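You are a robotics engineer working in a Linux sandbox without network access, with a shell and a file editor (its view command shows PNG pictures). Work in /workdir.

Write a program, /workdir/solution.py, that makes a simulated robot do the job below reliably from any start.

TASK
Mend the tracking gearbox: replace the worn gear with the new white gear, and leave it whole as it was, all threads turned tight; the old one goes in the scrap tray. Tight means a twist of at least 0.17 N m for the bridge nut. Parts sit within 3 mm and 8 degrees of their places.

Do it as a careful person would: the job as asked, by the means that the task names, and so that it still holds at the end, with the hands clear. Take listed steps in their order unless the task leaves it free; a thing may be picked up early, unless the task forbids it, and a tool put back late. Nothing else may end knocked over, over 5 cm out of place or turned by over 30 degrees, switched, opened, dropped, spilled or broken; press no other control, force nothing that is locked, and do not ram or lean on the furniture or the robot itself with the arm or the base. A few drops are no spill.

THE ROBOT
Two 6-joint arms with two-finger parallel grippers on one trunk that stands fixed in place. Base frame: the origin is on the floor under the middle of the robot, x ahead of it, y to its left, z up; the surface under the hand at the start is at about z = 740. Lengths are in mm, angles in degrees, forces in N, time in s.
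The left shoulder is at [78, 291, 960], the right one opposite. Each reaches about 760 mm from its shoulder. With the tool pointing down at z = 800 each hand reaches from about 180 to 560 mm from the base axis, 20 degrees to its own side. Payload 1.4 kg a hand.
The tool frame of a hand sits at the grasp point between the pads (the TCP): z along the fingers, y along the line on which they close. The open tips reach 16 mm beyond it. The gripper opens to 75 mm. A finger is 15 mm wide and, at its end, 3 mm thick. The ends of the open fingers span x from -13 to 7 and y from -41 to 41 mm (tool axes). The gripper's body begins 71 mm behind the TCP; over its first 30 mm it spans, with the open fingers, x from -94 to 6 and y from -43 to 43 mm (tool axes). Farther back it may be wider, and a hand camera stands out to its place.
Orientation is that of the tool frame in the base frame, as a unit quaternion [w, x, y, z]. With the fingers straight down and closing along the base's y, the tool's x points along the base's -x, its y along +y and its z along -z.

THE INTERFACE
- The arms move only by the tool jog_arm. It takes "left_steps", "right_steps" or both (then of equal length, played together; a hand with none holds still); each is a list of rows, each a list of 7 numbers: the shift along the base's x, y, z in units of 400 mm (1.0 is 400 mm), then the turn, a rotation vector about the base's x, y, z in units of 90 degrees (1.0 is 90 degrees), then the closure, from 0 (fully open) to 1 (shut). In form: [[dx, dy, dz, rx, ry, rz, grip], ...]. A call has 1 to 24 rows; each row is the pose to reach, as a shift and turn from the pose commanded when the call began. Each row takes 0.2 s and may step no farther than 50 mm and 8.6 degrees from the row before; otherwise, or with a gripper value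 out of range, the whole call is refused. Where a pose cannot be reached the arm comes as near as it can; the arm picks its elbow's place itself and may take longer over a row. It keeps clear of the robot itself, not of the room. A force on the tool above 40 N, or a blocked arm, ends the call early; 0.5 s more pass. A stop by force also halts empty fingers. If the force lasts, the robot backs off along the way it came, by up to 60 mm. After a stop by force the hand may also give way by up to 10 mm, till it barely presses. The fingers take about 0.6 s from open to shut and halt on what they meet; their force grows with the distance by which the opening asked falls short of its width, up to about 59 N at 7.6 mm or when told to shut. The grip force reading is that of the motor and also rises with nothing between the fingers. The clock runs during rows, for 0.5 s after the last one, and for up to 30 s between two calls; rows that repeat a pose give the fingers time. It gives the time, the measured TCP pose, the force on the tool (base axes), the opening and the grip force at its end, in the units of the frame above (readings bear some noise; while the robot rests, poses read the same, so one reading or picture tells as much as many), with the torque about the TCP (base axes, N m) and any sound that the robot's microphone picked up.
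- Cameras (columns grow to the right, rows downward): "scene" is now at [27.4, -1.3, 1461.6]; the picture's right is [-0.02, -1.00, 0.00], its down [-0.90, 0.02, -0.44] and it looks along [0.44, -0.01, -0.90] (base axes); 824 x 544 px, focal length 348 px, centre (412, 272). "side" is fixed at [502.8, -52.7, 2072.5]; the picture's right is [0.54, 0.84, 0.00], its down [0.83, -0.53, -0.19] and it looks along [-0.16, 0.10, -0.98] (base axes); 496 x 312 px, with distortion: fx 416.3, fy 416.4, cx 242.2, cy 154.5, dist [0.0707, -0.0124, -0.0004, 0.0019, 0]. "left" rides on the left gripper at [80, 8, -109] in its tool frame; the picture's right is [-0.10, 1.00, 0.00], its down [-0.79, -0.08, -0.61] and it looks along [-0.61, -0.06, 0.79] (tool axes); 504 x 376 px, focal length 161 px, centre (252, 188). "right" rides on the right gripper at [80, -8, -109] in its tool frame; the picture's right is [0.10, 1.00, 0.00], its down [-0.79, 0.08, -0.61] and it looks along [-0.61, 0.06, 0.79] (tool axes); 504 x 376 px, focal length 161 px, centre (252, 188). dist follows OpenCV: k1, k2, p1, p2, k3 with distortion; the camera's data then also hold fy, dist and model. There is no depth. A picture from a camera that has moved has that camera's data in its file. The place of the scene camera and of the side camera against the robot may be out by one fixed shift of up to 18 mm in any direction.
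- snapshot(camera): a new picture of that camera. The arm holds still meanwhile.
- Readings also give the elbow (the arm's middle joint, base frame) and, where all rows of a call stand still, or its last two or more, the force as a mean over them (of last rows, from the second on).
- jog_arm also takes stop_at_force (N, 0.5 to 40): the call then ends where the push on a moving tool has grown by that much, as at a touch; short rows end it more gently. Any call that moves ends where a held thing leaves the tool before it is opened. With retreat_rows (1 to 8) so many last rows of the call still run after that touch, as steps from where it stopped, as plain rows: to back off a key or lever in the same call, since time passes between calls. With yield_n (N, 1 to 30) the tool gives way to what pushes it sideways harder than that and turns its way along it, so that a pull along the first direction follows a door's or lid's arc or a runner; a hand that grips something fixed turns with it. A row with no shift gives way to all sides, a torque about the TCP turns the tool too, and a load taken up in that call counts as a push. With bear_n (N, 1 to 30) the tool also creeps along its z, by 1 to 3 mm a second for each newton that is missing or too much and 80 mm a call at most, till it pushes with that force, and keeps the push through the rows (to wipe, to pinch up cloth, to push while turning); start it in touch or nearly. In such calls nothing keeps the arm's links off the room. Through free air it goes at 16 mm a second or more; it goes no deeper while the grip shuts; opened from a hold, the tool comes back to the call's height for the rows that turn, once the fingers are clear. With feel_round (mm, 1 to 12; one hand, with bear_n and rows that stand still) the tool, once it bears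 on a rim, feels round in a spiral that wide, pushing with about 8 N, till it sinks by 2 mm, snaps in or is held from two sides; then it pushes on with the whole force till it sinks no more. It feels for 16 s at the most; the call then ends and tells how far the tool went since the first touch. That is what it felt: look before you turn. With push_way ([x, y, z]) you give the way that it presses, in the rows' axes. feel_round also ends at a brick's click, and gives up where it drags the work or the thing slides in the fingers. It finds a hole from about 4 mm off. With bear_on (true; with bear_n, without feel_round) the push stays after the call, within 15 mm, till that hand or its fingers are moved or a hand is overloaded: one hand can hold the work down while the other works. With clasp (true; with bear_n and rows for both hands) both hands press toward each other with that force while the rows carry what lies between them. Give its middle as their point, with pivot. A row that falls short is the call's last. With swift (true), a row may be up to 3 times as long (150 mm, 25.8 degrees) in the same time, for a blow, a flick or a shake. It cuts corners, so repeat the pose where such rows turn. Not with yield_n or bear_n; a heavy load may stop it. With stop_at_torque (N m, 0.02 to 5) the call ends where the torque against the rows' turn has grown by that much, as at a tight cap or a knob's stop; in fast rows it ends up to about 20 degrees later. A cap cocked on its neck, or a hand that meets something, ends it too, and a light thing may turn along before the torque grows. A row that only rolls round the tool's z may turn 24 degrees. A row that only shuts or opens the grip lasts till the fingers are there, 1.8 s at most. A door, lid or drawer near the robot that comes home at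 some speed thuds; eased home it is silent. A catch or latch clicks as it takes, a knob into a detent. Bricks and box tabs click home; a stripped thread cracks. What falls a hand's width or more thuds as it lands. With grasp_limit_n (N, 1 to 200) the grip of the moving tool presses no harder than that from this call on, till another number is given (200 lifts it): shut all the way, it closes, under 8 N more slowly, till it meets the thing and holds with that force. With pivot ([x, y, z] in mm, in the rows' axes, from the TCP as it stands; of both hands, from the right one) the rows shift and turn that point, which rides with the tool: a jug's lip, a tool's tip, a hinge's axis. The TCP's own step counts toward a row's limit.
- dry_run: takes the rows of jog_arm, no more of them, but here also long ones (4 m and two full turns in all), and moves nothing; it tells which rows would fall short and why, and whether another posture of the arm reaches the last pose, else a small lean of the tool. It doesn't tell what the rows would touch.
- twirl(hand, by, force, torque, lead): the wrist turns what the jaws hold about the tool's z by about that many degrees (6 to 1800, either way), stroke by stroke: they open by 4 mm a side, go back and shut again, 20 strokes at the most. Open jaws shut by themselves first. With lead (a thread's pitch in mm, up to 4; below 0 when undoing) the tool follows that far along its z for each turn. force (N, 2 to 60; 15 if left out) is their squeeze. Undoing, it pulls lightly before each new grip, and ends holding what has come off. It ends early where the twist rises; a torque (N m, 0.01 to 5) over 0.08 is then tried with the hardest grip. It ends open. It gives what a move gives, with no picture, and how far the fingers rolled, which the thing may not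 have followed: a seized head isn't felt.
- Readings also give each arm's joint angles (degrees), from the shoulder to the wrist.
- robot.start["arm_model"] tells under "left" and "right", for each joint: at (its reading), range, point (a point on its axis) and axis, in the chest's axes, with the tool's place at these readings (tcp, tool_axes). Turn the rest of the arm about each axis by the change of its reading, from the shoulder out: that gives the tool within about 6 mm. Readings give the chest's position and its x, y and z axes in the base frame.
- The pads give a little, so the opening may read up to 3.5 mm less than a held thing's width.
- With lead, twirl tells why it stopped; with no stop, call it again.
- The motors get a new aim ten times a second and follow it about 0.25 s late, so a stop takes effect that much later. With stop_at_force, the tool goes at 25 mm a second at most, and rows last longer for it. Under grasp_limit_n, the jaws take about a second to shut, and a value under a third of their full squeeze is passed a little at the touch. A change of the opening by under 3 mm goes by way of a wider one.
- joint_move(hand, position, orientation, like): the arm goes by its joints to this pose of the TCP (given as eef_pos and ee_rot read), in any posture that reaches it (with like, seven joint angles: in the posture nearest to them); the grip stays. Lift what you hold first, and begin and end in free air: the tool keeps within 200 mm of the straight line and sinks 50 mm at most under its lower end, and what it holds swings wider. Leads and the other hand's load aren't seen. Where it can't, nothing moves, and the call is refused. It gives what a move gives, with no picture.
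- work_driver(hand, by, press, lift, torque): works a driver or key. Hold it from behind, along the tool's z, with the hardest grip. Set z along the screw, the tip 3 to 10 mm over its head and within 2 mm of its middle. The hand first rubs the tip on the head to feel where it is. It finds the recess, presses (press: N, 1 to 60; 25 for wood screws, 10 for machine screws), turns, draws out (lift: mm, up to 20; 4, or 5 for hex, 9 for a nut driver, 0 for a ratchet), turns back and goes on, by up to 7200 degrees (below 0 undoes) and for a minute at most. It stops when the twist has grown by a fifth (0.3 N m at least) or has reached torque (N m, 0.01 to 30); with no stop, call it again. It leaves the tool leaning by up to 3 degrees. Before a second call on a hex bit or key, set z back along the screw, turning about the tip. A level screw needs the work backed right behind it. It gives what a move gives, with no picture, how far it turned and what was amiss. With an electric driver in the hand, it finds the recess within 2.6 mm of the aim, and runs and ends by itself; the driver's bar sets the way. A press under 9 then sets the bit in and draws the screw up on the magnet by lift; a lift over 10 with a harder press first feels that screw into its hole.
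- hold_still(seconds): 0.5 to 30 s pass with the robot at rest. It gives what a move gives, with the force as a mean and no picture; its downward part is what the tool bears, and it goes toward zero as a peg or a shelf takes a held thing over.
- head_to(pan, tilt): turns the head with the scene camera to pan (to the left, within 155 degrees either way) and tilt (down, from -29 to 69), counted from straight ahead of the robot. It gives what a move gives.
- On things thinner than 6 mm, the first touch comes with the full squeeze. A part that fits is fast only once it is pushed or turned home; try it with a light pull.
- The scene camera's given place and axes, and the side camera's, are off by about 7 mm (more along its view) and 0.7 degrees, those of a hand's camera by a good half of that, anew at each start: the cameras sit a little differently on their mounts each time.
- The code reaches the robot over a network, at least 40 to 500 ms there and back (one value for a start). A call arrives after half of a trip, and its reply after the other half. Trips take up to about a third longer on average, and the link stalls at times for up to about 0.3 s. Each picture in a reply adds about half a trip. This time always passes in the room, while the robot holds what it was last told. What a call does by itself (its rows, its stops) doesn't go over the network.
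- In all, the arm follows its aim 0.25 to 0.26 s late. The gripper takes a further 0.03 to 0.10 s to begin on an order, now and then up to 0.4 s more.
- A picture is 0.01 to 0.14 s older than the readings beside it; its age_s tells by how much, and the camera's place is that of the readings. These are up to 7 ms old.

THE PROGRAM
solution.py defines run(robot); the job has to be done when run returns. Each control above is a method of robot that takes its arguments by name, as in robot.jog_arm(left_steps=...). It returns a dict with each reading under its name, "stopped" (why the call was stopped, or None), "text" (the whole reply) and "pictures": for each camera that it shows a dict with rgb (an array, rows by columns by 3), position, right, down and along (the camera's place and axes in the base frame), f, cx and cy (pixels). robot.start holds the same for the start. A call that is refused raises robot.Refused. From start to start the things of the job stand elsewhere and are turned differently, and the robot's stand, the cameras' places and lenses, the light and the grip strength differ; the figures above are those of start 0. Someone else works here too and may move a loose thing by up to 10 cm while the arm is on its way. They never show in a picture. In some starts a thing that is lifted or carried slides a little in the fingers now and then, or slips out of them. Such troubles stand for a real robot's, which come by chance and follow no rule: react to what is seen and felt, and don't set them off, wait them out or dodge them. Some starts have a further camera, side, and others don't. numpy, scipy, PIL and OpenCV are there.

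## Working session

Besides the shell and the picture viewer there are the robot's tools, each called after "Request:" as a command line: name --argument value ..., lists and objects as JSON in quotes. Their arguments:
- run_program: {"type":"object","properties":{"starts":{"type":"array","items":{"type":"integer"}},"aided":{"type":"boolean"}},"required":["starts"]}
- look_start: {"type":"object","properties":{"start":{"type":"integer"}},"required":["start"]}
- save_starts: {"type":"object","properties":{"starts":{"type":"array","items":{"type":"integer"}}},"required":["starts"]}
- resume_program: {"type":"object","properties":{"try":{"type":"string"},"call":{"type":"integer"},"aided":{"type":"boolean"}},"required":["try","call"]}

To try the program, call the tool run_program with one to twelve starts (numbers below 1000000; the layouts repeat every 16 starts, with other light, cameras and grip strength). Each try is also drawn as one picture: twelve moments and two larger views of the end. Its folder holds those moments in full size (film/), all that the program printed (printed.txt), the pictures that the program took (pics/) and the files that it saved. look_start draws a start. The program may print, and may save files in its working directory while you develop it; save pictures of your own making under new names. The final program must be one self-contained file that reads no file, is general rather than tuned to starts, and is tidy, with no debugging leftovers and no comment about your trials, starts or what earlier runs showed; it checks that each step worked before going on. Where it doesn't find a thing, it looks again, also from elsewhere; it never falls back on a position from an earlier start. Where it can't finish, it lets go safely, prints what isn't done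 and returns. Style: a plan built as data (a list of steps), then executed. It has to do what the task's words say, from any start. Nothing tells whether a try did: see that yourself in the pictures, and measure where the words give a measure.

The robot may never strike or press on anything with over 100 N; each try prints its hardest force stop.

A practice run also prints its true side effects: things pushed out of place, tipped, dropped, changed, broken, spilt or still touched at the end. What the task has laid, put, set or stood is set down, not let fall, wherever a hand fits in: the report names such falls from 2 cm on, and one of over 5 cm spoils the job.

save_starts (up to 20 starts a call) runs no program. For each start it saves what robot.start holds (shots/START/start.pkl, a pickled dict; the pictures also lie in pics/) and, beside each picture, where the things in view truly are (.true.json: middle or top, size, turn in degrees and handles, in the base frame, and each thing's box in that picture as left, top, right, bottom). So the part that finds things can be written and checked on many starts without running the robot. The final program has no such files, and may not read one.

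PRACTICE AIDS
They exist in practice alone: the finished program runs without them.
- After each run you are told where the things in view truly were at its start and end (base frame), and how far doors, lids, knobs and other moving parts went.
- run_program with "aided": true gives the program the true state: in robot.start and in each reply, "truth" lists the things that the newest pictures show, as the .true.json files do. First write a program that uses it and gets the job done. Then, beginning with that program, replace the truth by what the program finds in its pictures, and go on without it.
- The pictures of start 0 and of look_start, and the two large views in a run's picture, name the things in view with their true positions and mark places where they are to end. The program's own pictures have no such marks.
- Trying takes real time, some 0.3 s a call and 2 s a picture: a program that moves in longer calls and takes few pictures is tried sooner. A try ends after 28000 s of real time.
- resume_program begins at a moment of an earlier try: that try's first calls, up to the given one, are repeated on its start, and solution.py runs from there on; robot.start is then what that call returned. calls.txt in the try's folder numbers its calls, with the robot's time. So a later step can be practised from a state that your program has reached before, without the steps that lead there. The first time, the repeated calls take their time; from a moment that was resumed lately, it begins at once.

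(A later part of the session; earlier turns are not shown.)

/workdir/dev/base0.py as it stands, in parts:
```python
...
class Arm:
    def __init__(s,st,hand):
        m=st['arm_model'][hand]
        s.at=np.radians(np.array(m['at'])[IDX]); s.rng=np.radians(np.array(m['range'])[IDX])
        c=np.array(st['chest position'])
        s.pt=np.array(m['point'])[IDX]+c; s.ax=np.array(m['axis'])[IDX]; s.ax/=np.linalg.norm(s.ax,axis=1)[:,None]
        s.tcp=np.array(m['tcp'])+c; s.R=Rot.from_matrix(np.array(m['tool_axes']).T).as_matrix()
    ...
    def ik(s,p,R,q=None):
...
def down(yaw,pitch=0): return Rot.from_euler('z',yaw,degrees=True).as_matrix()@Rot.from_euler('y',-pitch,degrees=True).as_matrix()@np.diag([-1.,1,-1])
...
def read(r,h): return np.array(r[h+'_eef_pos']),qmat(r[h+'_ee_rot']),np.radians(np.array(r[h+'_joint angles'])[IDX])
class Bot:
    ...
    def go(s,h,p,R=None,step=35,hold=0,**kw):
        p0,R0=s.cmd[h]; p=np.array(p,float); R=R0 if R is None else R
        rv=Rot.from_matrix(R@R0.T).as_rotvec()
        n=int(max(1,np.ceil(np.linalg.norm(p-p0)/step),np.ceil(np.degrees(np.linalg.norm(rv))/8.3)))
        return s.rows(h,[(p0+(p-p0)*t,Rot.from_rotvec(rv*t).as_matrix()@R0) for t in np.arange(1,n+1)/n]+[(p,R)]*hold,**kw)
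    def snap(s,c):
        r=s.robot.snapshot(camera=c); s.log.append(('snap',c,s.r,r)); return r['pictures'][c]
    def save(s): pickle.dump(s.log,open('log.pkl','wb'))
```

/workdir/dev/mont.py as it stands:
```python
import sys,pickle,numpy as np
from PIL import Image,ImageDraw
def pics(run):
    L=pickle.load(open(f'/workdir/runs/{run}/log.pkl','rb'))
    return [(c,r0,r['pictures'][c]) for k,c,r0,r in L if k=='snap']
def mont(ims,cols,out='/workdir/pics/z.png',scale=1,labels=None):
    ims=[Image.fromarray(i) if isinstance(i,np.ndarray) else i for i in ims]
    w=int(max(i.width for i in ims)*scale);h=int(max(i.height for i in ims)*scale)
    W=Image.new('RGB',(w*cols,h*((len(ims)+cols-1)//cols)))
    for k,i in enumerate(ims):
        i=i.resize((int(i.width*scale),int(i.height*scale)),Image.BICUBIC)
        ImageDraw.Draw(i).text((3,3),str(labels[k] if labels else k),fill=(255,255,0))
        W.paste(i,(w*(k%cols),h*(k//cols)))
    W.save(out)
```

View /workdir/pics/z.png

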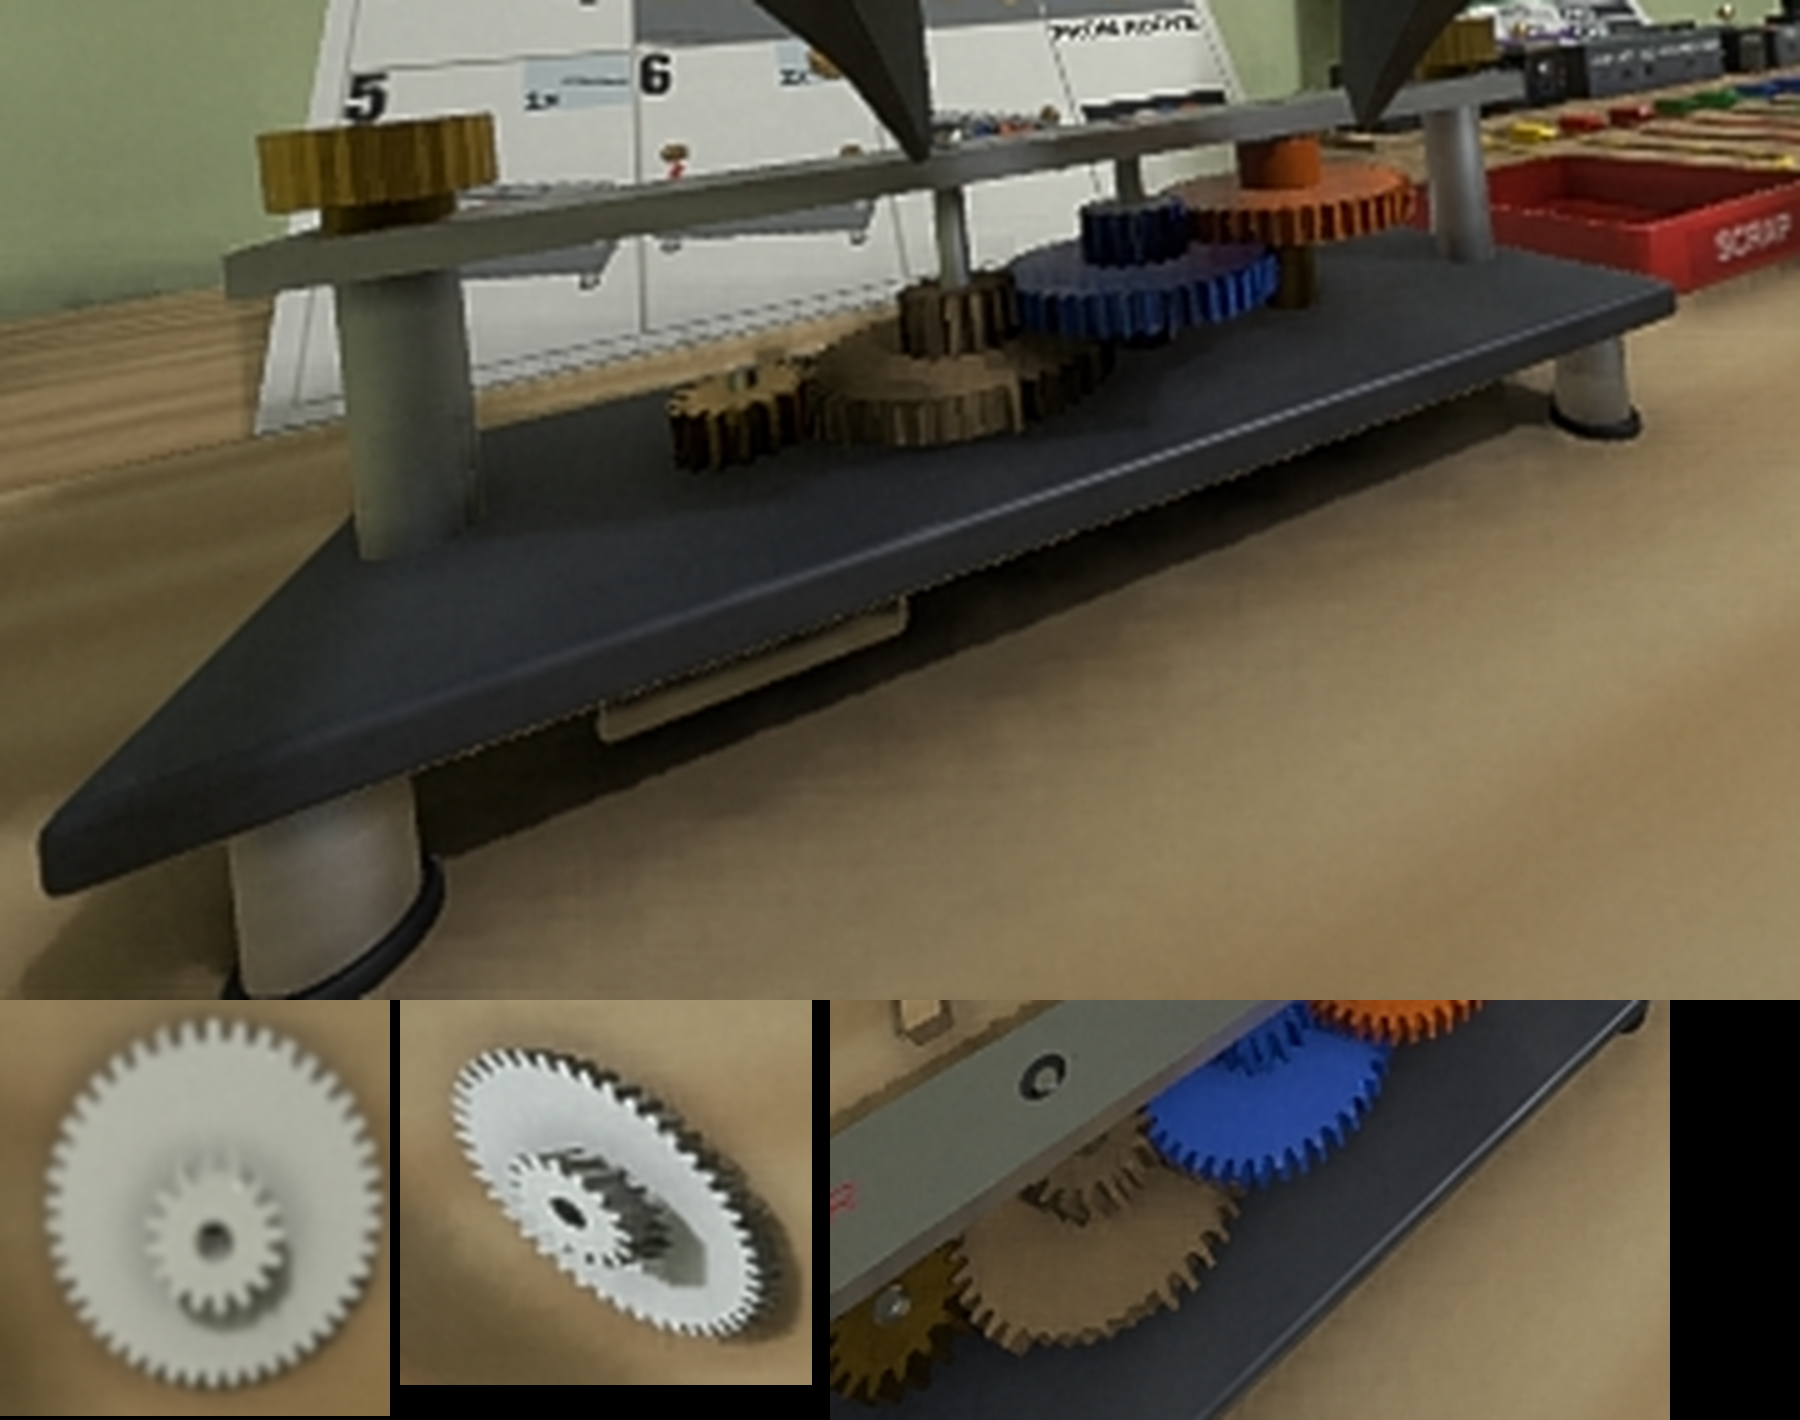

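```bash
cd /workdir/dev; cat > vis0.py <<'EOF'
import numpy as np, cv2
from scipy.spatial.transform import Rotation as Rot
from collections import namedtuple
def pose(R=np.eye(3),p=(0,0,0)):
    T=np.eye(4);T[:3,:3]=R;T[:3,3]=p;return T
def inv(T): return pose(T[:3,:3].T,-T[:3,:3].T@T[:3,3])
def app(T,P): return np.asarray(P,float)@T[:3,:3].T+T[:3,3]
def twist(x,about=np.zeros(3)):
    R=Rot.from_rotvec(x[3:]).as_matrix(); return pose(R,about-R@about+x[:3])
COL={'wood':(165,135,92),'dark':(58,62,70),'steel':(135,135,125),'brass':(150,110,22),'orange':(190,75,25),'blue':(45,70,175),'worn':(140,105,65),'white':(195,195,185),'red':(140,25,25),'hole':(45,45,42)}
def feat(rgb):
    l=np.log(np.asarray(rgb,np.float32)+12)
    return np.stack([l[...,0]-l[...,1],l[...,2]-l[...,1],.4*(.3*l[...,0]+.6*l[...,1]+.1*l[...,2])],-1)
Solid=namedtuple('Solid','kind colour x y z0 z1 a b edges tag')
def box(c,x,y,z0,z1,a,b,e='s',tag=''): return Solid('box',c,x,y,z0,z1,a,b,e,tag)
def cyl(c,x,y,z0,z1,r,e='s',tag=''): return Solid('cyl',c,x,y,z0,z1,r,r,e,tag)
def hit(s,o,d):
    with np.errstate(divide='ignore',invalid='ignore'):
        t0=(s.z0-o[2])/d[:,2];t1=(s.z1-o[2])/d[:,2]
        lo=np.minimum(t0,t1);hi=np.maximum(t0,t1)
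        ox,oy=o[0]-s.x,o[1]-s.y
        if s.kind=='box':
            for oo,dd,h in((ox,d[:,0],s.a),(oy,d[:,1],s.b)):
                t0=(-h-oo)/dd;t1=(h-oo)/dd
                lo=np.maximum(lo,np.minimum(t0,t1));hi=np.minimum(hi,np.maximum(t0,t1))
        else:
            A=d[:,0]**2+d[:,1]**2;B=ox*d[:,0]+oy*d[:,1];q=np.sqrt(B*B-A*(ox*ox+oy*oy-s.a**2))
            lo=np.maximum(lo,(-B-q)/A);hi=np.minimum(hi,(-B+q)/A)
        return np.where((lo<hi)&(lo>0),lo,np.inf)
class View:
    def __init__(s,pic):
        s.rgb=pic['rgb'];s.f=pic['f'];s.c=np.array([pic['cx'],pic['cy']])-.5
        s.given=pose(Rot.from_matrix(np.array([pic['right'],pic['down'],pic['along']]).T).as_matrix(),pic['position'])
        s.img=s.rgb.astype(np.float32); s.F=feat(s.img); s.free=np.ones(s.rgb.shape[:2],np.uint8)
    def proj(s,P): return s.f*P[...,:2]/np.maximum(P[...,2:],1e-3)+s.c
    def rays(s,uv): return np.concatenate([(uv-s.c)/s.f,np.ones(uv.shape[:-1]+(1,))],-1)
    def cast(s,bodies,uv):
        d=s.rays(uv);depth=np.full(len(uv),np.inf);col=np.tile(feat(COL['wood']),(len(uv),1))
        for T,solids in bodies:
            Ti=inv(T);o=Ti[:3,3];dd=d@Ti[:3,:3].T
            for so in solids:
                t=hit(so,o,dd);m=t<depth;depth[m]=t[m];col[m]=feat(COL[so.colour])
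        return depth,col
    def sample(s,img,uv):
        u=uv.astype(np.float32);return cv2.remap(img,u[...,0],u[...,1],cv2.INTER_CUBIC if img.dtype==np.float32 else cv2.INTER_NEAREST,borderMode=cv2.BORDER_CONSTANT)
def outline(s,eye,step=3.):
    """points, tangents, outward directions of the edges of a solid"""
    P,Tn,N=[],[],[]
    def line(a,b,n):
        a,b=np.array(a,float),np.array(b,float);k=max(1,int(np.linalg.norm(b-a)/step));t=(np.arange(k)+.5)[:,None]/k
        P.append(a+(b-a)*t);Tn.append(np.tile((b-a)/np.linalg.norm(b-a),(k,1)));N.append(np.tile(n,(k,1)))
    c=np.array([s.x,s.y,(s.z0+s.z1)/2]);h=np.array([s.a,s.b,(s.z1-s.z0)/2]);e=eye-c
    if s.kind=='box':
        for i,j,k in((0,1,2),(0,2,1),(1,2,0)):
            for si in(-1,1):
                for sj in(-1,1):
                    if (si*e[i]>h[i])!=(sj*e[j]>h[j]):
                        n=np.zeros(3);n[i]=si;n[j]=sj;l=np.eye(3)[k]*h[k]
                        line(c+n*h-l,c+n*h+l,n)
    else:
        k=max(12,int(2*np.pi*s.a/step*1.5));a=np.arange(k)*2*np.pi/k;r=np.c_[np.cos(a),np.sin(a),0*a]
        front=r@e>s.a
        for sz in(-1,1):
            m=front!=(sz*e[2]>h[2])
            if s.edges=='top': m=np.full(k,sz>0)
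            P.append(c+r[m]*s.a+[0,0,sz*h[2]]);Tn.append(np.c_[-r[m,1],r[m,0],r[m,2]]);N.append(r[m]+[0,0,0 if s.edges=='top' else sz])
        dist=np.hypot(e[0],e[1])
        if dist>s.a*1.2 and s.edges!='top' and h[2]>1.5:
            for sg in(-1,1):
                a=np.arctan2(e[1],e[0])+sg*np.arccos(s.a/dist);n=np.array([np.cos(a),np.sin(a),0])
                line(c+n*s.a-[0,0,h[2]],c+n*s.a+[0,0,h[2]],n)
    return np.vstack(P),np.vstack(Tn),np.vstack(N)
def edges(v,T,solids,others=(),reach=4):
    eye=inv(T)[:3,3];out=[outline(s,eye)+(i,) for i,s in enumerate(solids) if s.edges]
    P,Tn,N=[np.vstack([o[k] for o in out]) for k in range(3)];idx=np.concatenate([np.full(len(o[0]),o[3]) for o in out])
    Pc=app(T,P);uv=v.proj(Pc);t=v.proj(app(T,P+.05*Tn))-uv;n=np.c_[t[:,1],-t[:,0]];n/=np.linalg.norm(n,axis=1)[:,None]+1e-12
    n*=np.sign(np.sum(n*(v.proj(app(T,P+.05*N))-uv),1))[:,None]
    H,W=v.free.shape;ok=(Pc[:,2]>20)&(uv[:,0]>6)&(uv[:,0]<W-7)&(uv[:,1]>6)&(uv[:,1]<H-7)
    P,Pc,uv,n,idx=P[ok],Pc[ok],uv[ok],n[ok],idx[ok]
    bodies=[(T,solids)]+list(others)
    d0,c0=v.cast(bodies,uv-.15*n);d1,c1=v.cast(bodies,uv+.15*n);_,c2=v.cast(bodies,uv-1.3*n);_,c3=v.cast(bodies,uv+1.5*n)
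    want=c0-c1;con=np.linalg.norm(want,axis=1)
    ok=(d0>Pc[:,2]-3)&(d1>Pc[:,2]-3)&(con>.15)&(np.abs(c2-c0).sum(1)<.01)&(np.abs(c3-c1).sum(1)<.01)&(v.sample(v.free,uv[None])[0]>0)
    P,uv,n,idx,want,con=P[ok],uv[ok],n[ok],idx[ok],want[ok],con[ok]
    if len(P)==0: return P,uv,n,np.zeros(0),idx,0
    ts=np.arange(-reach-2,reach+2.01,.25);pts=uv[:,None]+ts[None,:,None]*n[:,None];tg=np.c_[-n[:,1],n[:,0]][:,None]
    F=sum(v.sample(v.F,pts+k*tg) for k in(-1,0,1))/3;I=sum(v.sample(v.img,pts+k*tg) for k in(-1,0,1))/3
    step=np.einsum('ijk,ik->ij',F[:,:-12]-F[:,12:],want/con[:,None]**2);tc=ts[6:-6]
    best=np.argmax(np.minimum(step,1.0)*(1-.3*(tc/reach)**2)+.2*step,1);ii=np.arange(len(P));strength=step[ii,best]
    dc=I[ii,best]-I[ii,best+12];dc/=np.linalg.norm(dc,axis=1)[:,None]+1e-6
    g=np.maximum(np.einsum('ijk,ik->ij',I[:,4:-8]-I[:,8:-4],dc),0)**2
    off=tc[best]
    for _ in range(4):
        w=g*np.exp(-.5*((tc-off[:,None])/1.2)**2)+1e-9;off=(w*tc).sum(1)/w.sum(1)
    w=np.clip((strength-.15)/.3,0,1)*(np.abs(off)<reach)*(v.sample(v.free,(uv+off[:,None]*n)[None])[0]>0)
    return P,uv+off[:,None]*n,n,w,idx,len(P)
def fit(v,T,solids,others=(),reaches=(8,6,4,3,2.5,2.5),sig=(20,.1)):
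    T0=T.copy()
    for reach in reaches:
        P,uv,n,w,idx,N=edges(v,T,solids,others,reach)
        for it in range(5):
            Pc=app(T,P);r=np.sum(n*(v.proj(Pc)-uv),1)
            g=np.c_[n*v.f/Pc[:,2:],-np.sum(n*Pc[:,:2],1)*v.f/Pc[:,2]**2];c=Pc.mean(0)
            J=np.c_[g,np.cross(Pc-c,g)];ww=w/(1+(r/(reach*.2))**2)
            D=T@inv(T0);x0=np.r_[app(D,c)-c,Rot.from_matrix(D[:3,:3]).as_rotvec()];L=np.diag(np.repeat(1/np.array(sig)**2,3))
            T=twist(np.linalg.solve(J.T@(J*ww[:,None])+L,-J.T@(ww*r)-L@x0),c)@T
    return T,(P,uv,n,w,idx,r)
def search(v,T,solids,rng=50):
    H,W=v.free.shape;k=2
    uv=np.stack(np.meshgrid(np.arange(0,W,k),np.arange(0,H,k)),-1)+.5;sh=uv.shape[:2]
    d,col=v.cast([(T,solids)],uv.reshape(-1,2));d=d.reshape(sh);col=col.reshape(sh+(3,)).astype(np.float32)
    obj=np.isfinite(d);m=cv2.dilate(obj.astype(np.uint8),np.ones((9,9),np.uint8)).astype(np.float32)
    F=cv2.resize(v.F,sh[::-1],interpolation=cv2.INTER_AREA);free=cv2.resize(v.free,sh[::-1],interpolation=cv2.INTER_NEAREST).astype(np.float32)
    names=list(COL);C=np.array([feat(COL[n]) for n in names])
    lab=np.argmin(((col[:,:,None]-C)**2).sum(-1),-1);used=np.unique(lab[m>0]);pad=rng//k
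    like={l:cv2.copyMakeBorder(((np.exp(-((F-C[l])**2).sum(-1)/(2*.25**2))-.3)*free).astype(np.float32),pad,pad,pad,pad,cv2.BORDER_CONSTANT) for l in used}
    ys,xs=np.nonzero(obj);cen=(xs.mean(),ys.mean());best=(-1e9,)
    for ang in(-6,-3,0,3,6):
        for sc in(.93,1,1.07):
            M=cv2.getRotationMatrix2D(cen,ang,sc);S=0
            for l in used:
                t=cv2.warpAffine(((lab==l)*m).astype(np.float32),M,sh[::-1]);S=S+cv2.matchTemplate(like[l],t,cv2.TM_CCORR)/np.sqrt(t.sum()+20)/sc
            _,val,_,loc=cv2.minMaxLoc(S)
            if val>best[0]: M[:,2]+=np.array(loc)-pad;best=(val,M)
    sel=np.linspace(0,len(xs)-1,200).astype(int);xs,ys=xs[sel],ys[sel]
    Pc=v.rays(uv[ys,xs])*d[ys,xs][:,None];tgt=(np.c_[xs,ys,np.ones(len(xs))]@best[1].T)*k+.5
    from scipy.optimize import least_squares
    x=least_squares(lambda x:np.r_[(v.proj(app(twist(x),Pc))-tgt).ravel()/30,x[:3]/10,x[3:]/.06],np.zeros(6)).x
    return twist(x)@T
def draw(v,T,res,s=3):
    im=cv2.resize(v.rgb,None,fx=s,fy=s,interpolation=cv2.INTER_CUBIC);P,uv,n,w,idx,r=res
    for a,ww,rr in zip(v.proj(app(T,P)),w,r):
        cv2.circle(im,tuple(((a+.5)*s-.5).round().astype(int)),1,(0,255,0) if ww>.3 and abs(rr)<.7 else (255,0,255),-1)
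    return im
EOF
cat > t1.py <<'EOF'
from vis0 import *; from mont import *; import time
np.set_printoptions(precision=2,suppress=True,linewidth=160)
def model(zb=779,ys=(23.7,-13.8,-51.3)):
    S=[box('dark',0,0,zb-6,zb,45,120),box('steel',0,0,820,826,12,118)]
    for y in(-105,105): S+=[cyl('brass',0,y,831,841,12.3),cyl('steel',0,y,zb,820,7),cyl('brass',0,y,826,831,7,'')]
    for y,c,z in zip(ys,('worn','blue','orange'),(782,791,800)): S+=[cyl(c,0,y,z,z+8,26,'s' ),cyl(c,0,y,z+8,z+18,10,''),cyl('hole',0,y,826,826.01,3.7,'top')]
    S+=[cyl('brass',0,61,782,790,10,'')]
    return S
def mask(v,hand):
    pts=np.array([(0,376),(110,300),(115,245),(165,205),(200,160),(220,165),(225,262),(283,262),(283,160),(305,155),(360,215),(400,255),(400,320),(504,376)])
    cv2.fillPoly(v.free,[pts],0)
if __name__=='__main__':
    P=pics('003_start0');ims=[];out=[]
    G=pose(p=(375,110,0))
    for i,(c,r,p) in enumerate(P):
        if c=='scene' or i in(21,22,23,24,13):continue
        v=View(p);mask(v,c);t=time.time()
        T=search(v,inv(v.given)@G,model());t1=time.time()-t
        T,res=fit(v,T,model());C=G@inv(T)
        good=(res[3]>.3)&(abs(res[5])<.7)
        print(i,c,C[:3,3]-v.given[:3,3],Rot.from_matrix(C[:3,:3]@v.given[:3,:3].T).as_rotvec(degrees=True),len(good),good.sum(),'%.2f'%res[5][good].std(),'%.2f %.2f'%(t1,time.time()-t))
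        ims.append(draw(v,T,res,2)[:480,160:900]);out.append((i,c,r,p,T))
    mont(ims,4,scale=.66,labels=[o[0] for o in out]);pickle.dump(out,open('fit003.pkl','wb'))
EOF
python3 t1.py
```

```text
0 left [-3.31  3.3  -7.56] [-0.3  -2.27 -1.96] 586 418 0.29 0.60 0.72
1 left [-3.75  2.64 -7.5 ] [-0.32 -2.23 -2.21] 593 403 0.27 0.43 0.55
2 left [ 0.94  3.15 -4.33] [ 0.27 -0.95 -2.05] 491 372 0.24 0.42 0.53
3 left [-7.97  1.5  -4.64] [ 0.08 -1.94 -2.15] 319 273 0.29 0.38 0.47
4 left [ 1.13 -1.79 -3.11] [ 0.79 -2.77 -1.97] 266 207 0.27 0.43 0.52
5 left [ 3.07 -3.96 -4.53] [-0.13 -1.42 -2.02] 505 394 0.24 0.43 0.54
6 left [ 3.47 -4.97 -2.86] [ 0.08 -2.13 -2.23] 488 379 0.27 0.43 0.53
7 left [ 3.55  1.02 -5.93] [ 0.09 -1.3  -1.78] 372 262 0.22 0.43 0.52
8 left [ 1.48  1.99 -4.36] [ 0.75 -1.45 -1.43] 569 328 0.27 0.43 0.54
9 left [3.03 0.25 0.06] [ 1.25 -1.46 -1.21] 472 215 0.34 0.38 0.48
10 left [-10.18  -0.01  -5.87] [-0.17 -2.51 -2.36] 418 290 0.29 0.42 0.50
11 left [-3.74  1.72 -8.74] [-0.51 -2.28 -2.2 ] 587 468 0.31 0.33 0.41
12 left [-1.91  2.86 -6.67] [-0.17 -2.06 -2.16] 519 391 0.24 0.30 0.37
15 right [ 3.98 -2.09 -1.94] [-0.61  0.23 -2.32] 511 354 0.30 0.31 0.38
16 right [ 3.36 -1.72  0.36] [-0.9   1.77 -2.09] 277 213 0.24 0.31 0.36
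17 right [ 1.37 -5.25 -1.73] [-1.07  2.28 -1.89] 445 302 0.30 0.31 0.38
18 right [ 0.49 -5.24 -1.57] [-1.13  1.68 -2.03] 583 432 0.35 0.31 0.39
19 right [ 8.29 -2.78 -1.39] [-0.68  2.34 -1.78] 479 328 0.24 0.31 0.38
20 right [5.57 1.5  0.91] [-0.58  1.41 -2.12] 455 297 0.26 0.31 0.38
```

View /workdir/pics/z.png

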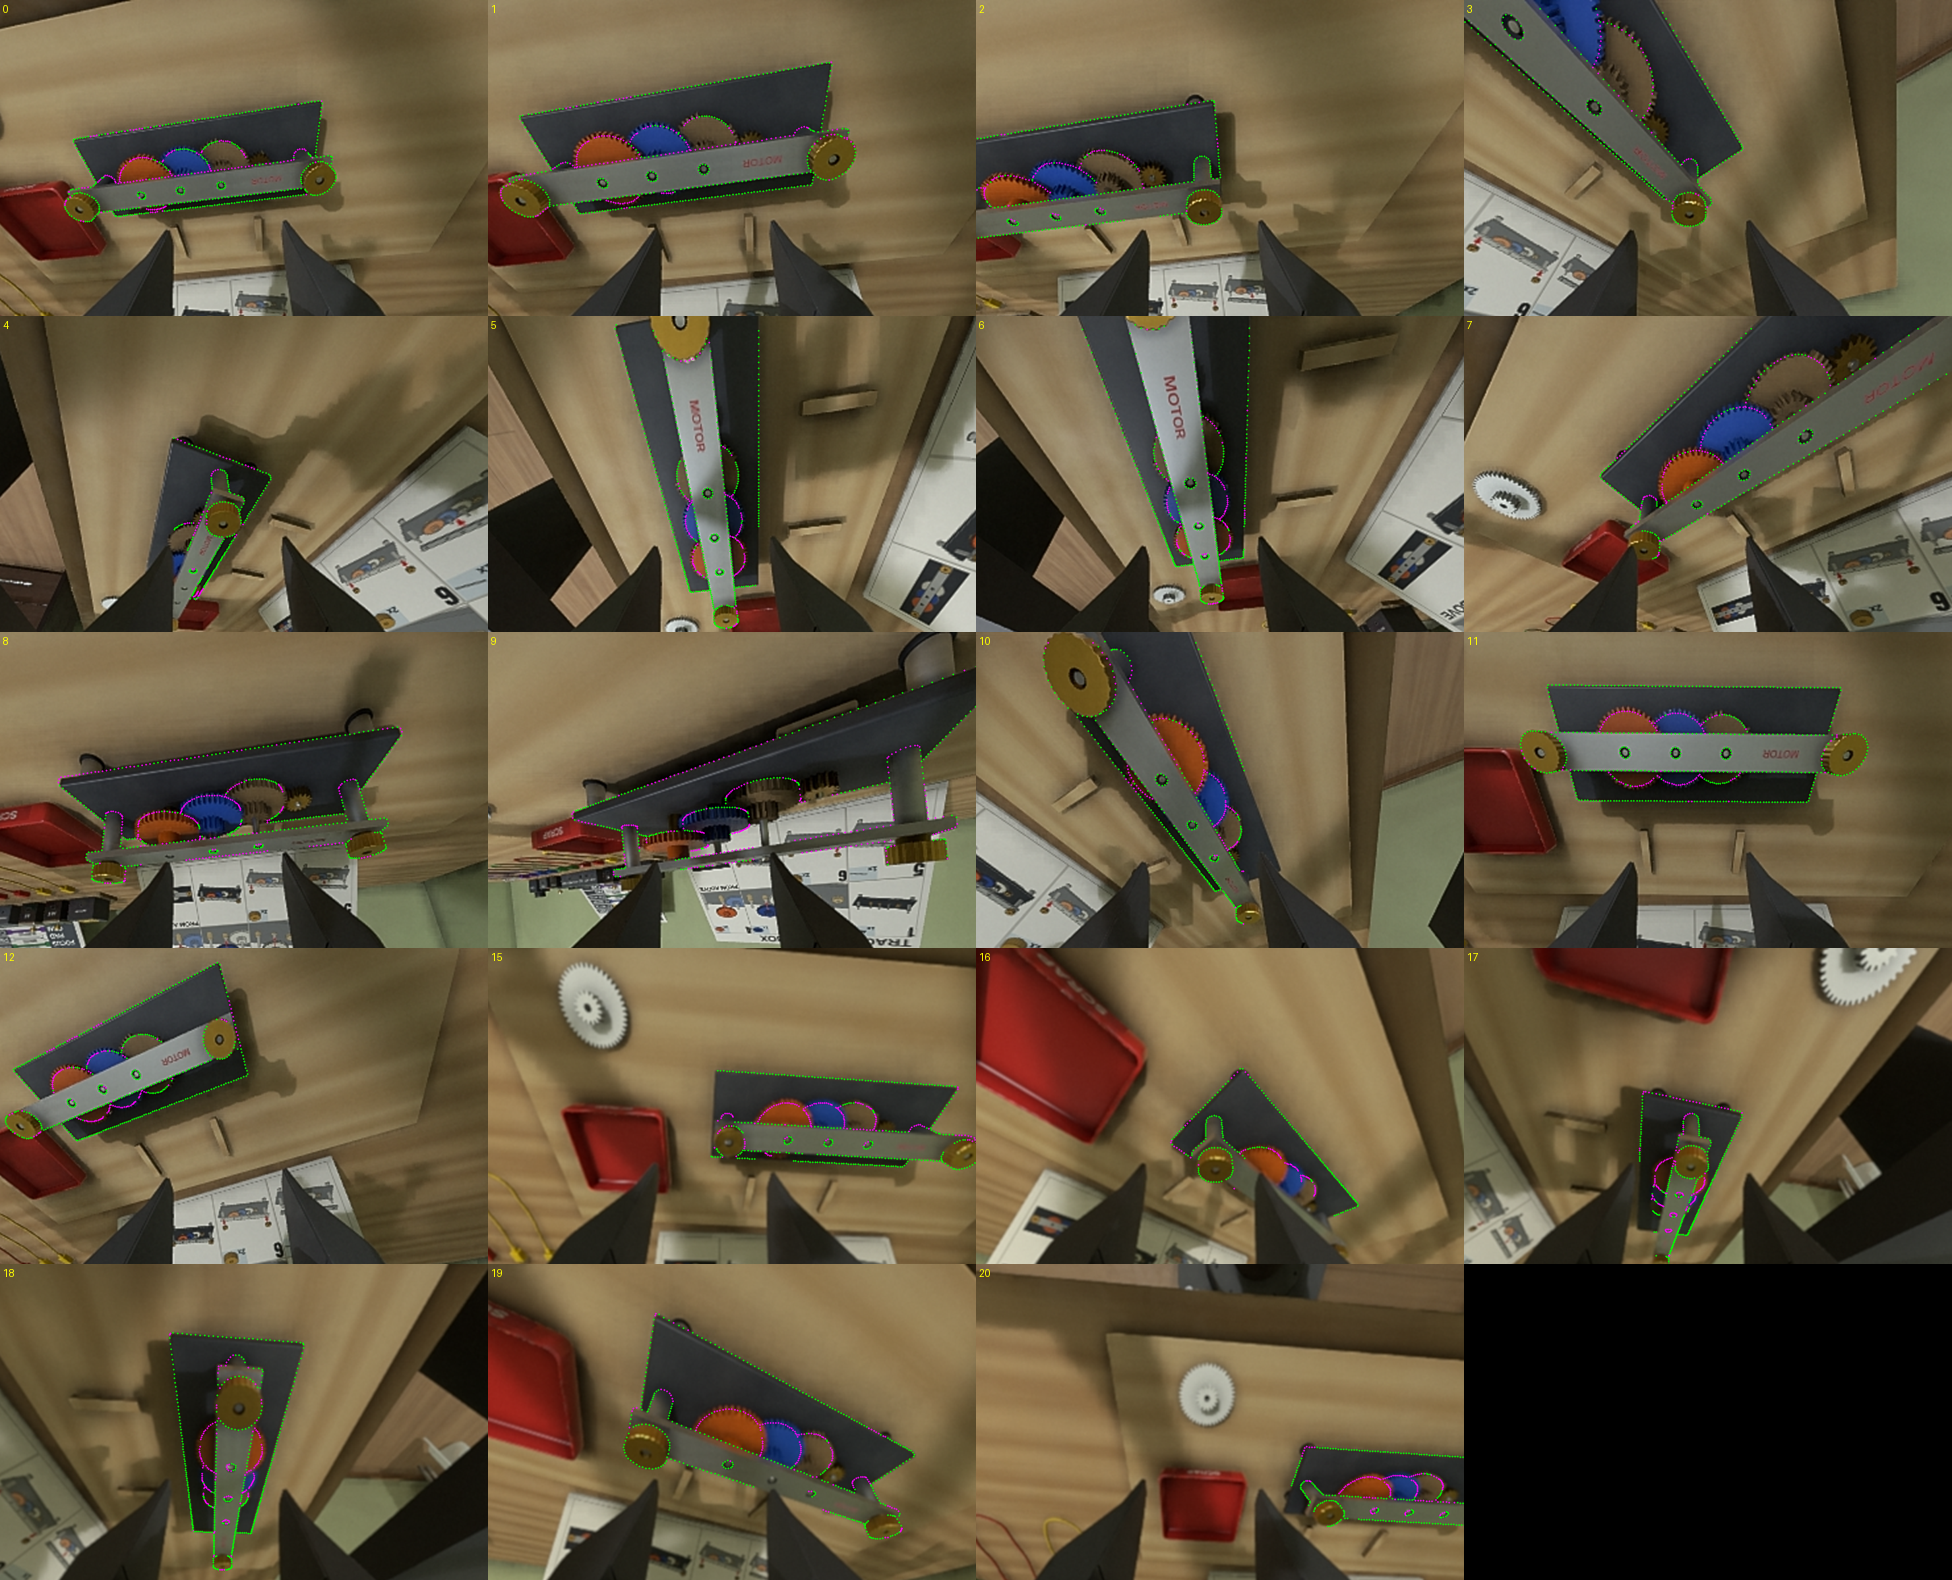

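```bash
cd /workdir/dev; cat > ba.py <<'EOF'
from vis0 import *; import pickle
np.set_printoptions(precision=2,suppress=True,linewidth=160)
def bundle(views,Ts,S,params,iters=4,names=None,verbose=True):
    """params: list of (name,[(solid,field,coef)...])"""
    for it in range(iters):
        n_p=len(params);H=np.zeros((n_p,n_p));gv=np.zeros(n_p);tot=0;good=0
        for k,v in enumerate(views):
            Ts[k],(P,uv,n,w,idx,r)=fit(v,Ts[k],S,reaches=(2.5,2.5));T=Ts[k]
            Pc=app(T,P);g=np.c_[n*v.f/Pc[:,2:],-np.sum(n*Pc[:,:2],1)*v.f/Pc[:,2]**2];J=np.c_[g,np.cross(Pc-Pc.mean(0),g)]
            gw=g@T[:3,:3];ww=w/(1+(r/.6)**2);Jp=np.zeros((len(P),n_p))
            for j,(nm,lst) in enumerate(params):
                for si,f,co in lst:
                    s=S[si];m=idx==si;u=(P[m]-[s.x,s.y,s.z0])/[s.a,s.b,s.z1-s.z0];G=gw[m]
                    Jp[m,j]+=co*{'x':G[:,0],'y':G[:,1],'z0':G[:,2]*(1-u[:,2]),'z1':G[:,2]*u[:,2],'a':G[:,0]*u[:,0],'b':G[:,1]*u[:,1],'r':G[:,0]*u[:,0]+G[:,1]*u[:,1]}[f]
            A=J.T@(J*ww[:,None]);B=J.T@(Jp*ww[:,None]);H+=Jp.T@(Jp*ww[:,None])-B.T@np.linalg.solve(A,B);gv+=Jp.T@(ww*r)-B.T@np.linalg.solve(A,J.T@(ww*r))
            tot+=len(r);good+=((w>.3)&(abs(r)<.5)).sum()
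        d=-np.linalg.solve(H+np.eye(n_p)*.5,gv)*1.3
        for j,(nm,lst) in enumerate(params):
            for si,f,co in lst:
                s=S[si]
                S[si]=s._replace(a=s.a+co*d[j],b=s.b+co*d[j]) if f=='r' else s._replace(**{f:getattr(s,f)+co*d[j]})
        print(it,good/tot)
    sd=np.sqrt(np.diag(np.linalg.inv(H+np.eye(n_p)*.01)))*.4
    print('; '.join('%s=%.2f(%.2f)'%(nm,getattr(S[l[0][0]],'a' if l[0][1]=='r' else l[0][1]),e) for (nm,l),e in zip(params,sd)))
    return S,Ts
EOF
cat > t2.py <<'EOF'
from ba import *; from t1 import model,mask
D=pickle.load(open('fit003.pkl','rb'));S=model()
V=[]
for d in D: v=View(d[3]);mask(v,0);V.append(v)
pp=[('base0',[(0,'z0',1)]),('base1',[(0,'z1',1),(3,'z0',1),(6,'z0',1)]),('basea',[(0,'a',1)]),('baseb',[(0,'b',1)]),('pl0',[(1,'z0',1)]),('pla',[(1,'a',1)]),('plb',[(1,'b',1)]),('plx',[(1,'x',1)]),('ply',[(1,'y',1)]),
 ('nut0',[(2,'z0',1),(5,'z0',1)]),('nut1',[(2,'z1',1),(5,'z1',1)]),('nutr',[(2,'r',1),(5,'r',1)]),('postr',[(3,'r',1),(6,'r',1)]),('posty',[(6,'y',1),(3,'y',-1)])]
for k,i in enumerate((8,11,14)): pp+=[(f'g{k}y',[(i,'y',1)]),(f'g{k}r',[(i,'r',1)]),(f'g{k}z0',[(i,'z0',1)]),(f'g{k}z1',[(i,'z1',1)]),(f'h{k}y',[(i+2,'y',1)]),(f'h{k}x',[(i+2,'x',1)]),(f'h{k}r',[(i+2,'r',1)])]
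S,Ts=bundle(V,[d[4] for d in D],S,pp,6)
pickle.dump([d[:4]+(T,) for d,T in zip(D,Ts)],open('fit003b.pkl','wb'))
EOF
python3 t2.py
```

```text
0 0.6461504028648165
1 0.7188236614659334
2 0.7517079180199351
3 0.7651930609960829
4 0.7678371728919705
5 0.7707006369426752
base0=772.89(0.07); base1=779.56(0.07); basea=44.35(0.02); baseb=119.20(0.05); pl0=820.09(0.06); pla=12.08(0.02); plb=118.15(0.07); plx=0.12(0.02); ply=-0.04(0.07); nut0=830.29(0.06); nut1=840.71(0.06); nutr=12.36(0.02); postr=6.78(0.03); posty=105.03(0.05); g0y=24.10(0.06); g0r=26.10(0.04); g0z0=782.13(0.09); g0z1=790.74(0.14); h0y=24.24(0.06); h0x=0.04(0.05); h0r=3.59(0.03); g1y=-13.39(0.05); g1r=28.15(0.03); g1z0=791.12(0.08); g1z1=797.98(0.12); h1y=-13.22(0.06); h1x=0.02(0.05); h1r=3.60(0.03); g2y=-50.91(0.04); g2r=28.33(0.03); g2z0=800.50(0.08); g2z1=806.76(0.10); h2y=-50.80(0.07); h2x=0.00(0.06); h2r=3.55(0.04)
```

```bash
cd /workdir/dev; cat > t3.py <<'EOF'
from vis0 import *; from base0 import *
from scipy.optimize import least_squares
D=pickle.load(open('fit003b.pkl','rb'));st=pickle.load(open('../shots/0/start.pkl','rb'));G=pose(p=(375,110,0))
for h in('left','right'):
    a=Arm(st,h);E=[d for d in D if d[1]==h];Ms=[]
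    for i,c,r,p,T in E:
        pp,R,q=read(r,h);Ms.append(inv(pose(R,pp))@View(p).given)
    M=pose(Rot.from_matrix([m[:3,:3] for m in Ms]).mean().as_matrix(),np.mean([m[:3,3] for m in Ms],0));print(M.round(4).tolist(),np.std([m[:3,3] for m in Ms],0))
    Q=[];C=[]
    for i,c,r,p,T in E:
        X=View(p).given@inv(M);q,_=a.ik(X[:3,3],X[:3,:3],read(r,h)[2]);Q.append(q);C.append(G@inv(T))
    def dq(x):
        out=[]
        for q,c in zip(Q,C):
            X=c@inv(M@twist(x));out.append(np.degrees(a.ik(X[:3,3],X[:3,:3],q)[0]-q))
        return np.array(out)
    def f(x):
        d=dq(x);d=d-d.mean(0);return np.r_[(d/[.05,.3,.3,1,1,.5]).ravel(),x[:3]/4,x[3:]/.007]
    x=least_squares(f,np.zeros(6),diff_step=None,x_scale=[1,1,1,.01,.01,.01],jac=lambda x:np.array([(f(x+e)-f(x-e))/(2*e.sum()) for e in np.diag([.3,.3,.3,.003,.003,.003])]).T,max_nfev=8).x
    print(x[:3],np.degrees(x[3:]))
    for e,q,d in zip(E,Q,dq(x)): print(e[0],np.degrees(q).round(0),d)
EOF
python3 t3.py
```

```text
[[-0.0976, -0.7877, -0.6083, 80.1763], [0.9952, -0.0773, -0.0595, 7.4179], [-0.0001, -0.6112, 0.7915, -109.992], [0.0, 0.0, 0.0, 1.0]] [0.45 0.3  0.17]
[ 2.28 -4.04  6.08] [-0.84 -0.26 -0.26]
0 [24. 28. 87. 64. 90. 24.] [ 0.52 -1.58  1.98 -1.88  0.36 -1.66]
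1 [22. 37. 81. 63. 90. 22.] [ 0.68 -1.56  2.14 -2.02  0.32 -1.7 ]
2 [ 15.  13. 115.  38.  94.  15.] [ 0.71 -0.92  0.77 -0.56  0.35 -1.53]
3 [ 15.  15. 112.  49. 104.  74.] [ 0.58 -1.45  1.47 -1.63 -0.44 -1.67]
4 [ 15.  13. 114.  42.  80. -44.] [ 1.04 -1.94  2.03 -1.85  1.72 -1.35]
5 [ 37.  30.  92.  58.  90. -53.] [ 0.71 -1.07  1.59 -1.86  1.31 -1.32]
6 [ 31.  23. 101.  48.  78. -58.] [ 0.88 -1.33  1.76 -1.99  1.63 -1.55]
7 [38. 27. 95. 43. 92.  8.] [ 0.65 -0.78  0.98 -0.91  0.95 -1.59]
8 [ 41.   6. 131.  16. 112.  35.] [ 0.92 -0.86  0.73 -0.45  0.72 -1.38]
9 [ 40.   4. 153. -25. 105.  14.] [ 1.18 -1.3   0.62  0.29  1.09 -1.75]
10 [ 29.  24.  99.  58. 100.  99.] [ 1.06 -1.43  1.76 -2.31  0.3  -1.22]
11 [23. 55. 45. 87. 87. 31.] [ 0.68 -1.8   3.01 -2.72  0.37 -1.62]
12 [14. 37. 64. 77. 90.  3.] [ 0.48 -1.67  2.58 -2.11  0.23 -1.79]
[[0.0972, -0.7869, -0.6094, 79.9391], [0.9953, 0.0763, 0.0602, -8.1882], [-0.0009, -0.6123, 0.7906, -109.3327], [0.0, 0.0, 0.0, 1.0]] [0.3  0.11 0.1 ]
[ 0.92 -8.44  8.7 ] [-0.16  0.18  0.12]
15 [40. 47. 56. 76. 90. 40.] [-1.17  0.8  -3.15  3.1   0.29  1.09]
16 [44. 37. 82. 48. 91.  4.] [-1.22  0.71 -2.88  3.88 -0.29  0.96]
17 [ 44.  37.  79.  55.  78. -55.] [-1.17  0.91 -3.29  4.13 -0.56  1.01]
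18 [ 49.  46.  63.  59.  80. -40.] [-1.12  0.72 -2.88  3.65 -0.31  1.11]
19 [49. 43. 72. 48. 99. 28.] [-1.33  0.66 -2.59  3.72 -0.58  0.71]
20 [30. 22. 97. 61. 90. 30.] [-1.04  1.06 -3.34  3.52 -0.06  1.05]
```

```bash
cd /workdir; cat dev/base0.py > solution.py; cat >> solution.py <<'EOF'
def run(robot):
    b=Bot(robot); rng=np.random.default_rng(1)
    b.go('right',(270,-280,990))
    b.go('left',(400,340,860),down(0,-15),hold=2)
    for g in (0,.33,.67,1):
        b.go('left',b.cmd['left'][0],grip=g,hold=5); b.snap('left')
    b.go('left',(340,200,950),down(0,0))
    b.go('left',(330,40,950),down(0,0),hold=2)
    b.go('right',(330,-130,960),down(90,45),hold=2); b.snap('right'); b.snap('scene')
    b.go('left',b.cmd['left'][0],grip=0,hold=5); b.snap('right')
    b.go('right',(270,-280,990),down(0,0))
    n=0
    while n<50:
        p=np.array([375+rng.uniform(-20,40),110+rng.uniform(-90,110),rng.uniform(872,900)]); yaw=rng.uniform(-110,50); pitch=rng.choice([0,0,5,10,15,20,25,30])
        q,e=b.arm['left'].ik(p,down(yaw,pitch),read(b.r,'left')[2])
        if e>.1: continue
        b.go('left',p,down(yaw,pitch),hold=2); b.snap('left'); n+=1
    b.save()
EOF
```

```text
(no output)
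```

Request:
run_program --starts '[0]' --aided true

```text
start 0: the program ran to its end; ended at 164 s after 118 calls; force stops 0; side effects: none; picture: runs/004_start0/film.png
truly, at the start (base frame, mm): white gear middle [291.0, -122.0, 758.0], turned 78.0 degrees; blue gear middle [375.0, 96.0, 800.0], turned -86.0 degrees; orange gear middle [375.0, 59.0, 809.0], turned -86.0 degrees; bridge plate middle [375.0, 110.0, 823.0], turned -90.0 degrees; bridge nut middle [375.0, 215.0, 833.0], turned -90.0 degrees; bridge nut middle [375.0, 5.0, 833.0], turned -90.0 degrees; worn gear middle [375.0, 134.0, 791.0], turned -86.0 degrees; scrap tray top [430.0, -120.0, 753.0], turned -90.0 degrees; gearbox chassis middle [375.0, 110.0, 794.0], turned -90.0 degrees; gearbox board middle [405.0, 110.0, 749.0], turned -90.0 degrees; scrap tray middle [430.0, -120.0, 761.0], turned -90.0 degrees; gearbox leaflet middle [685.0, 117.0, 873.0], turned -89.0 degrees
truly, at the end (base frame, mm): white gear middle [291.0, -122.0, 758.0], turned 78.0 degrees; blue gear middle [375.0, 96.0, 800.0], turned -86.0 degrees; orange gear middle [375.0, 59.0, 809.0], turned -86.0 degrees; bridge plate middle [375.0, 110.0, 823.0], turned -90.0 degrees; bridge nut middle [375.0, 215.0, 833.0], turned -90.0 degrees; bridge nut middle [375.0, 5.0, 833.0], turned -90.0 degrees; worn gear middle [375.0, 134.0, 791.0], turned -86.0 degrees; scrap tray top [430.0, -120.0, 753.0], turned -90.0 degrees; gearbox chassis middle [375.0, 110.0, 794.0], turned -90.0 degrees; gearbox board middle [405.0, 110.0, 749.0], turned -90.0 degrees; scrap tray middle [430.0, -120.0, 761.0], turned -90.0 degrees; gearbox leaflet middle [685.0, 117.0, 873.0], turned -89.0 degrees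; yellow lead middle [563.0, -348.0, 743.0]; red lead middle [563.0, -473.0, 743.0]
```

```bash
cd /workdir/dev; ls ../runs; python3 -c "
from mont import *
P=pics('004_start0')
mont([P[i][2]['rgb'][130:330,110:410] for i in (0,1,2,3)]+[P[i][2]['rgb'][100:300,100:400] for i in (4,6)],2,scale=3)
print([P[i][1]['left_finger_gap'] for i in range(4)])
"
```

```text
002_start0
003_start0
004_start0
[75.0, 50.0, 25.0, 0.0]
```

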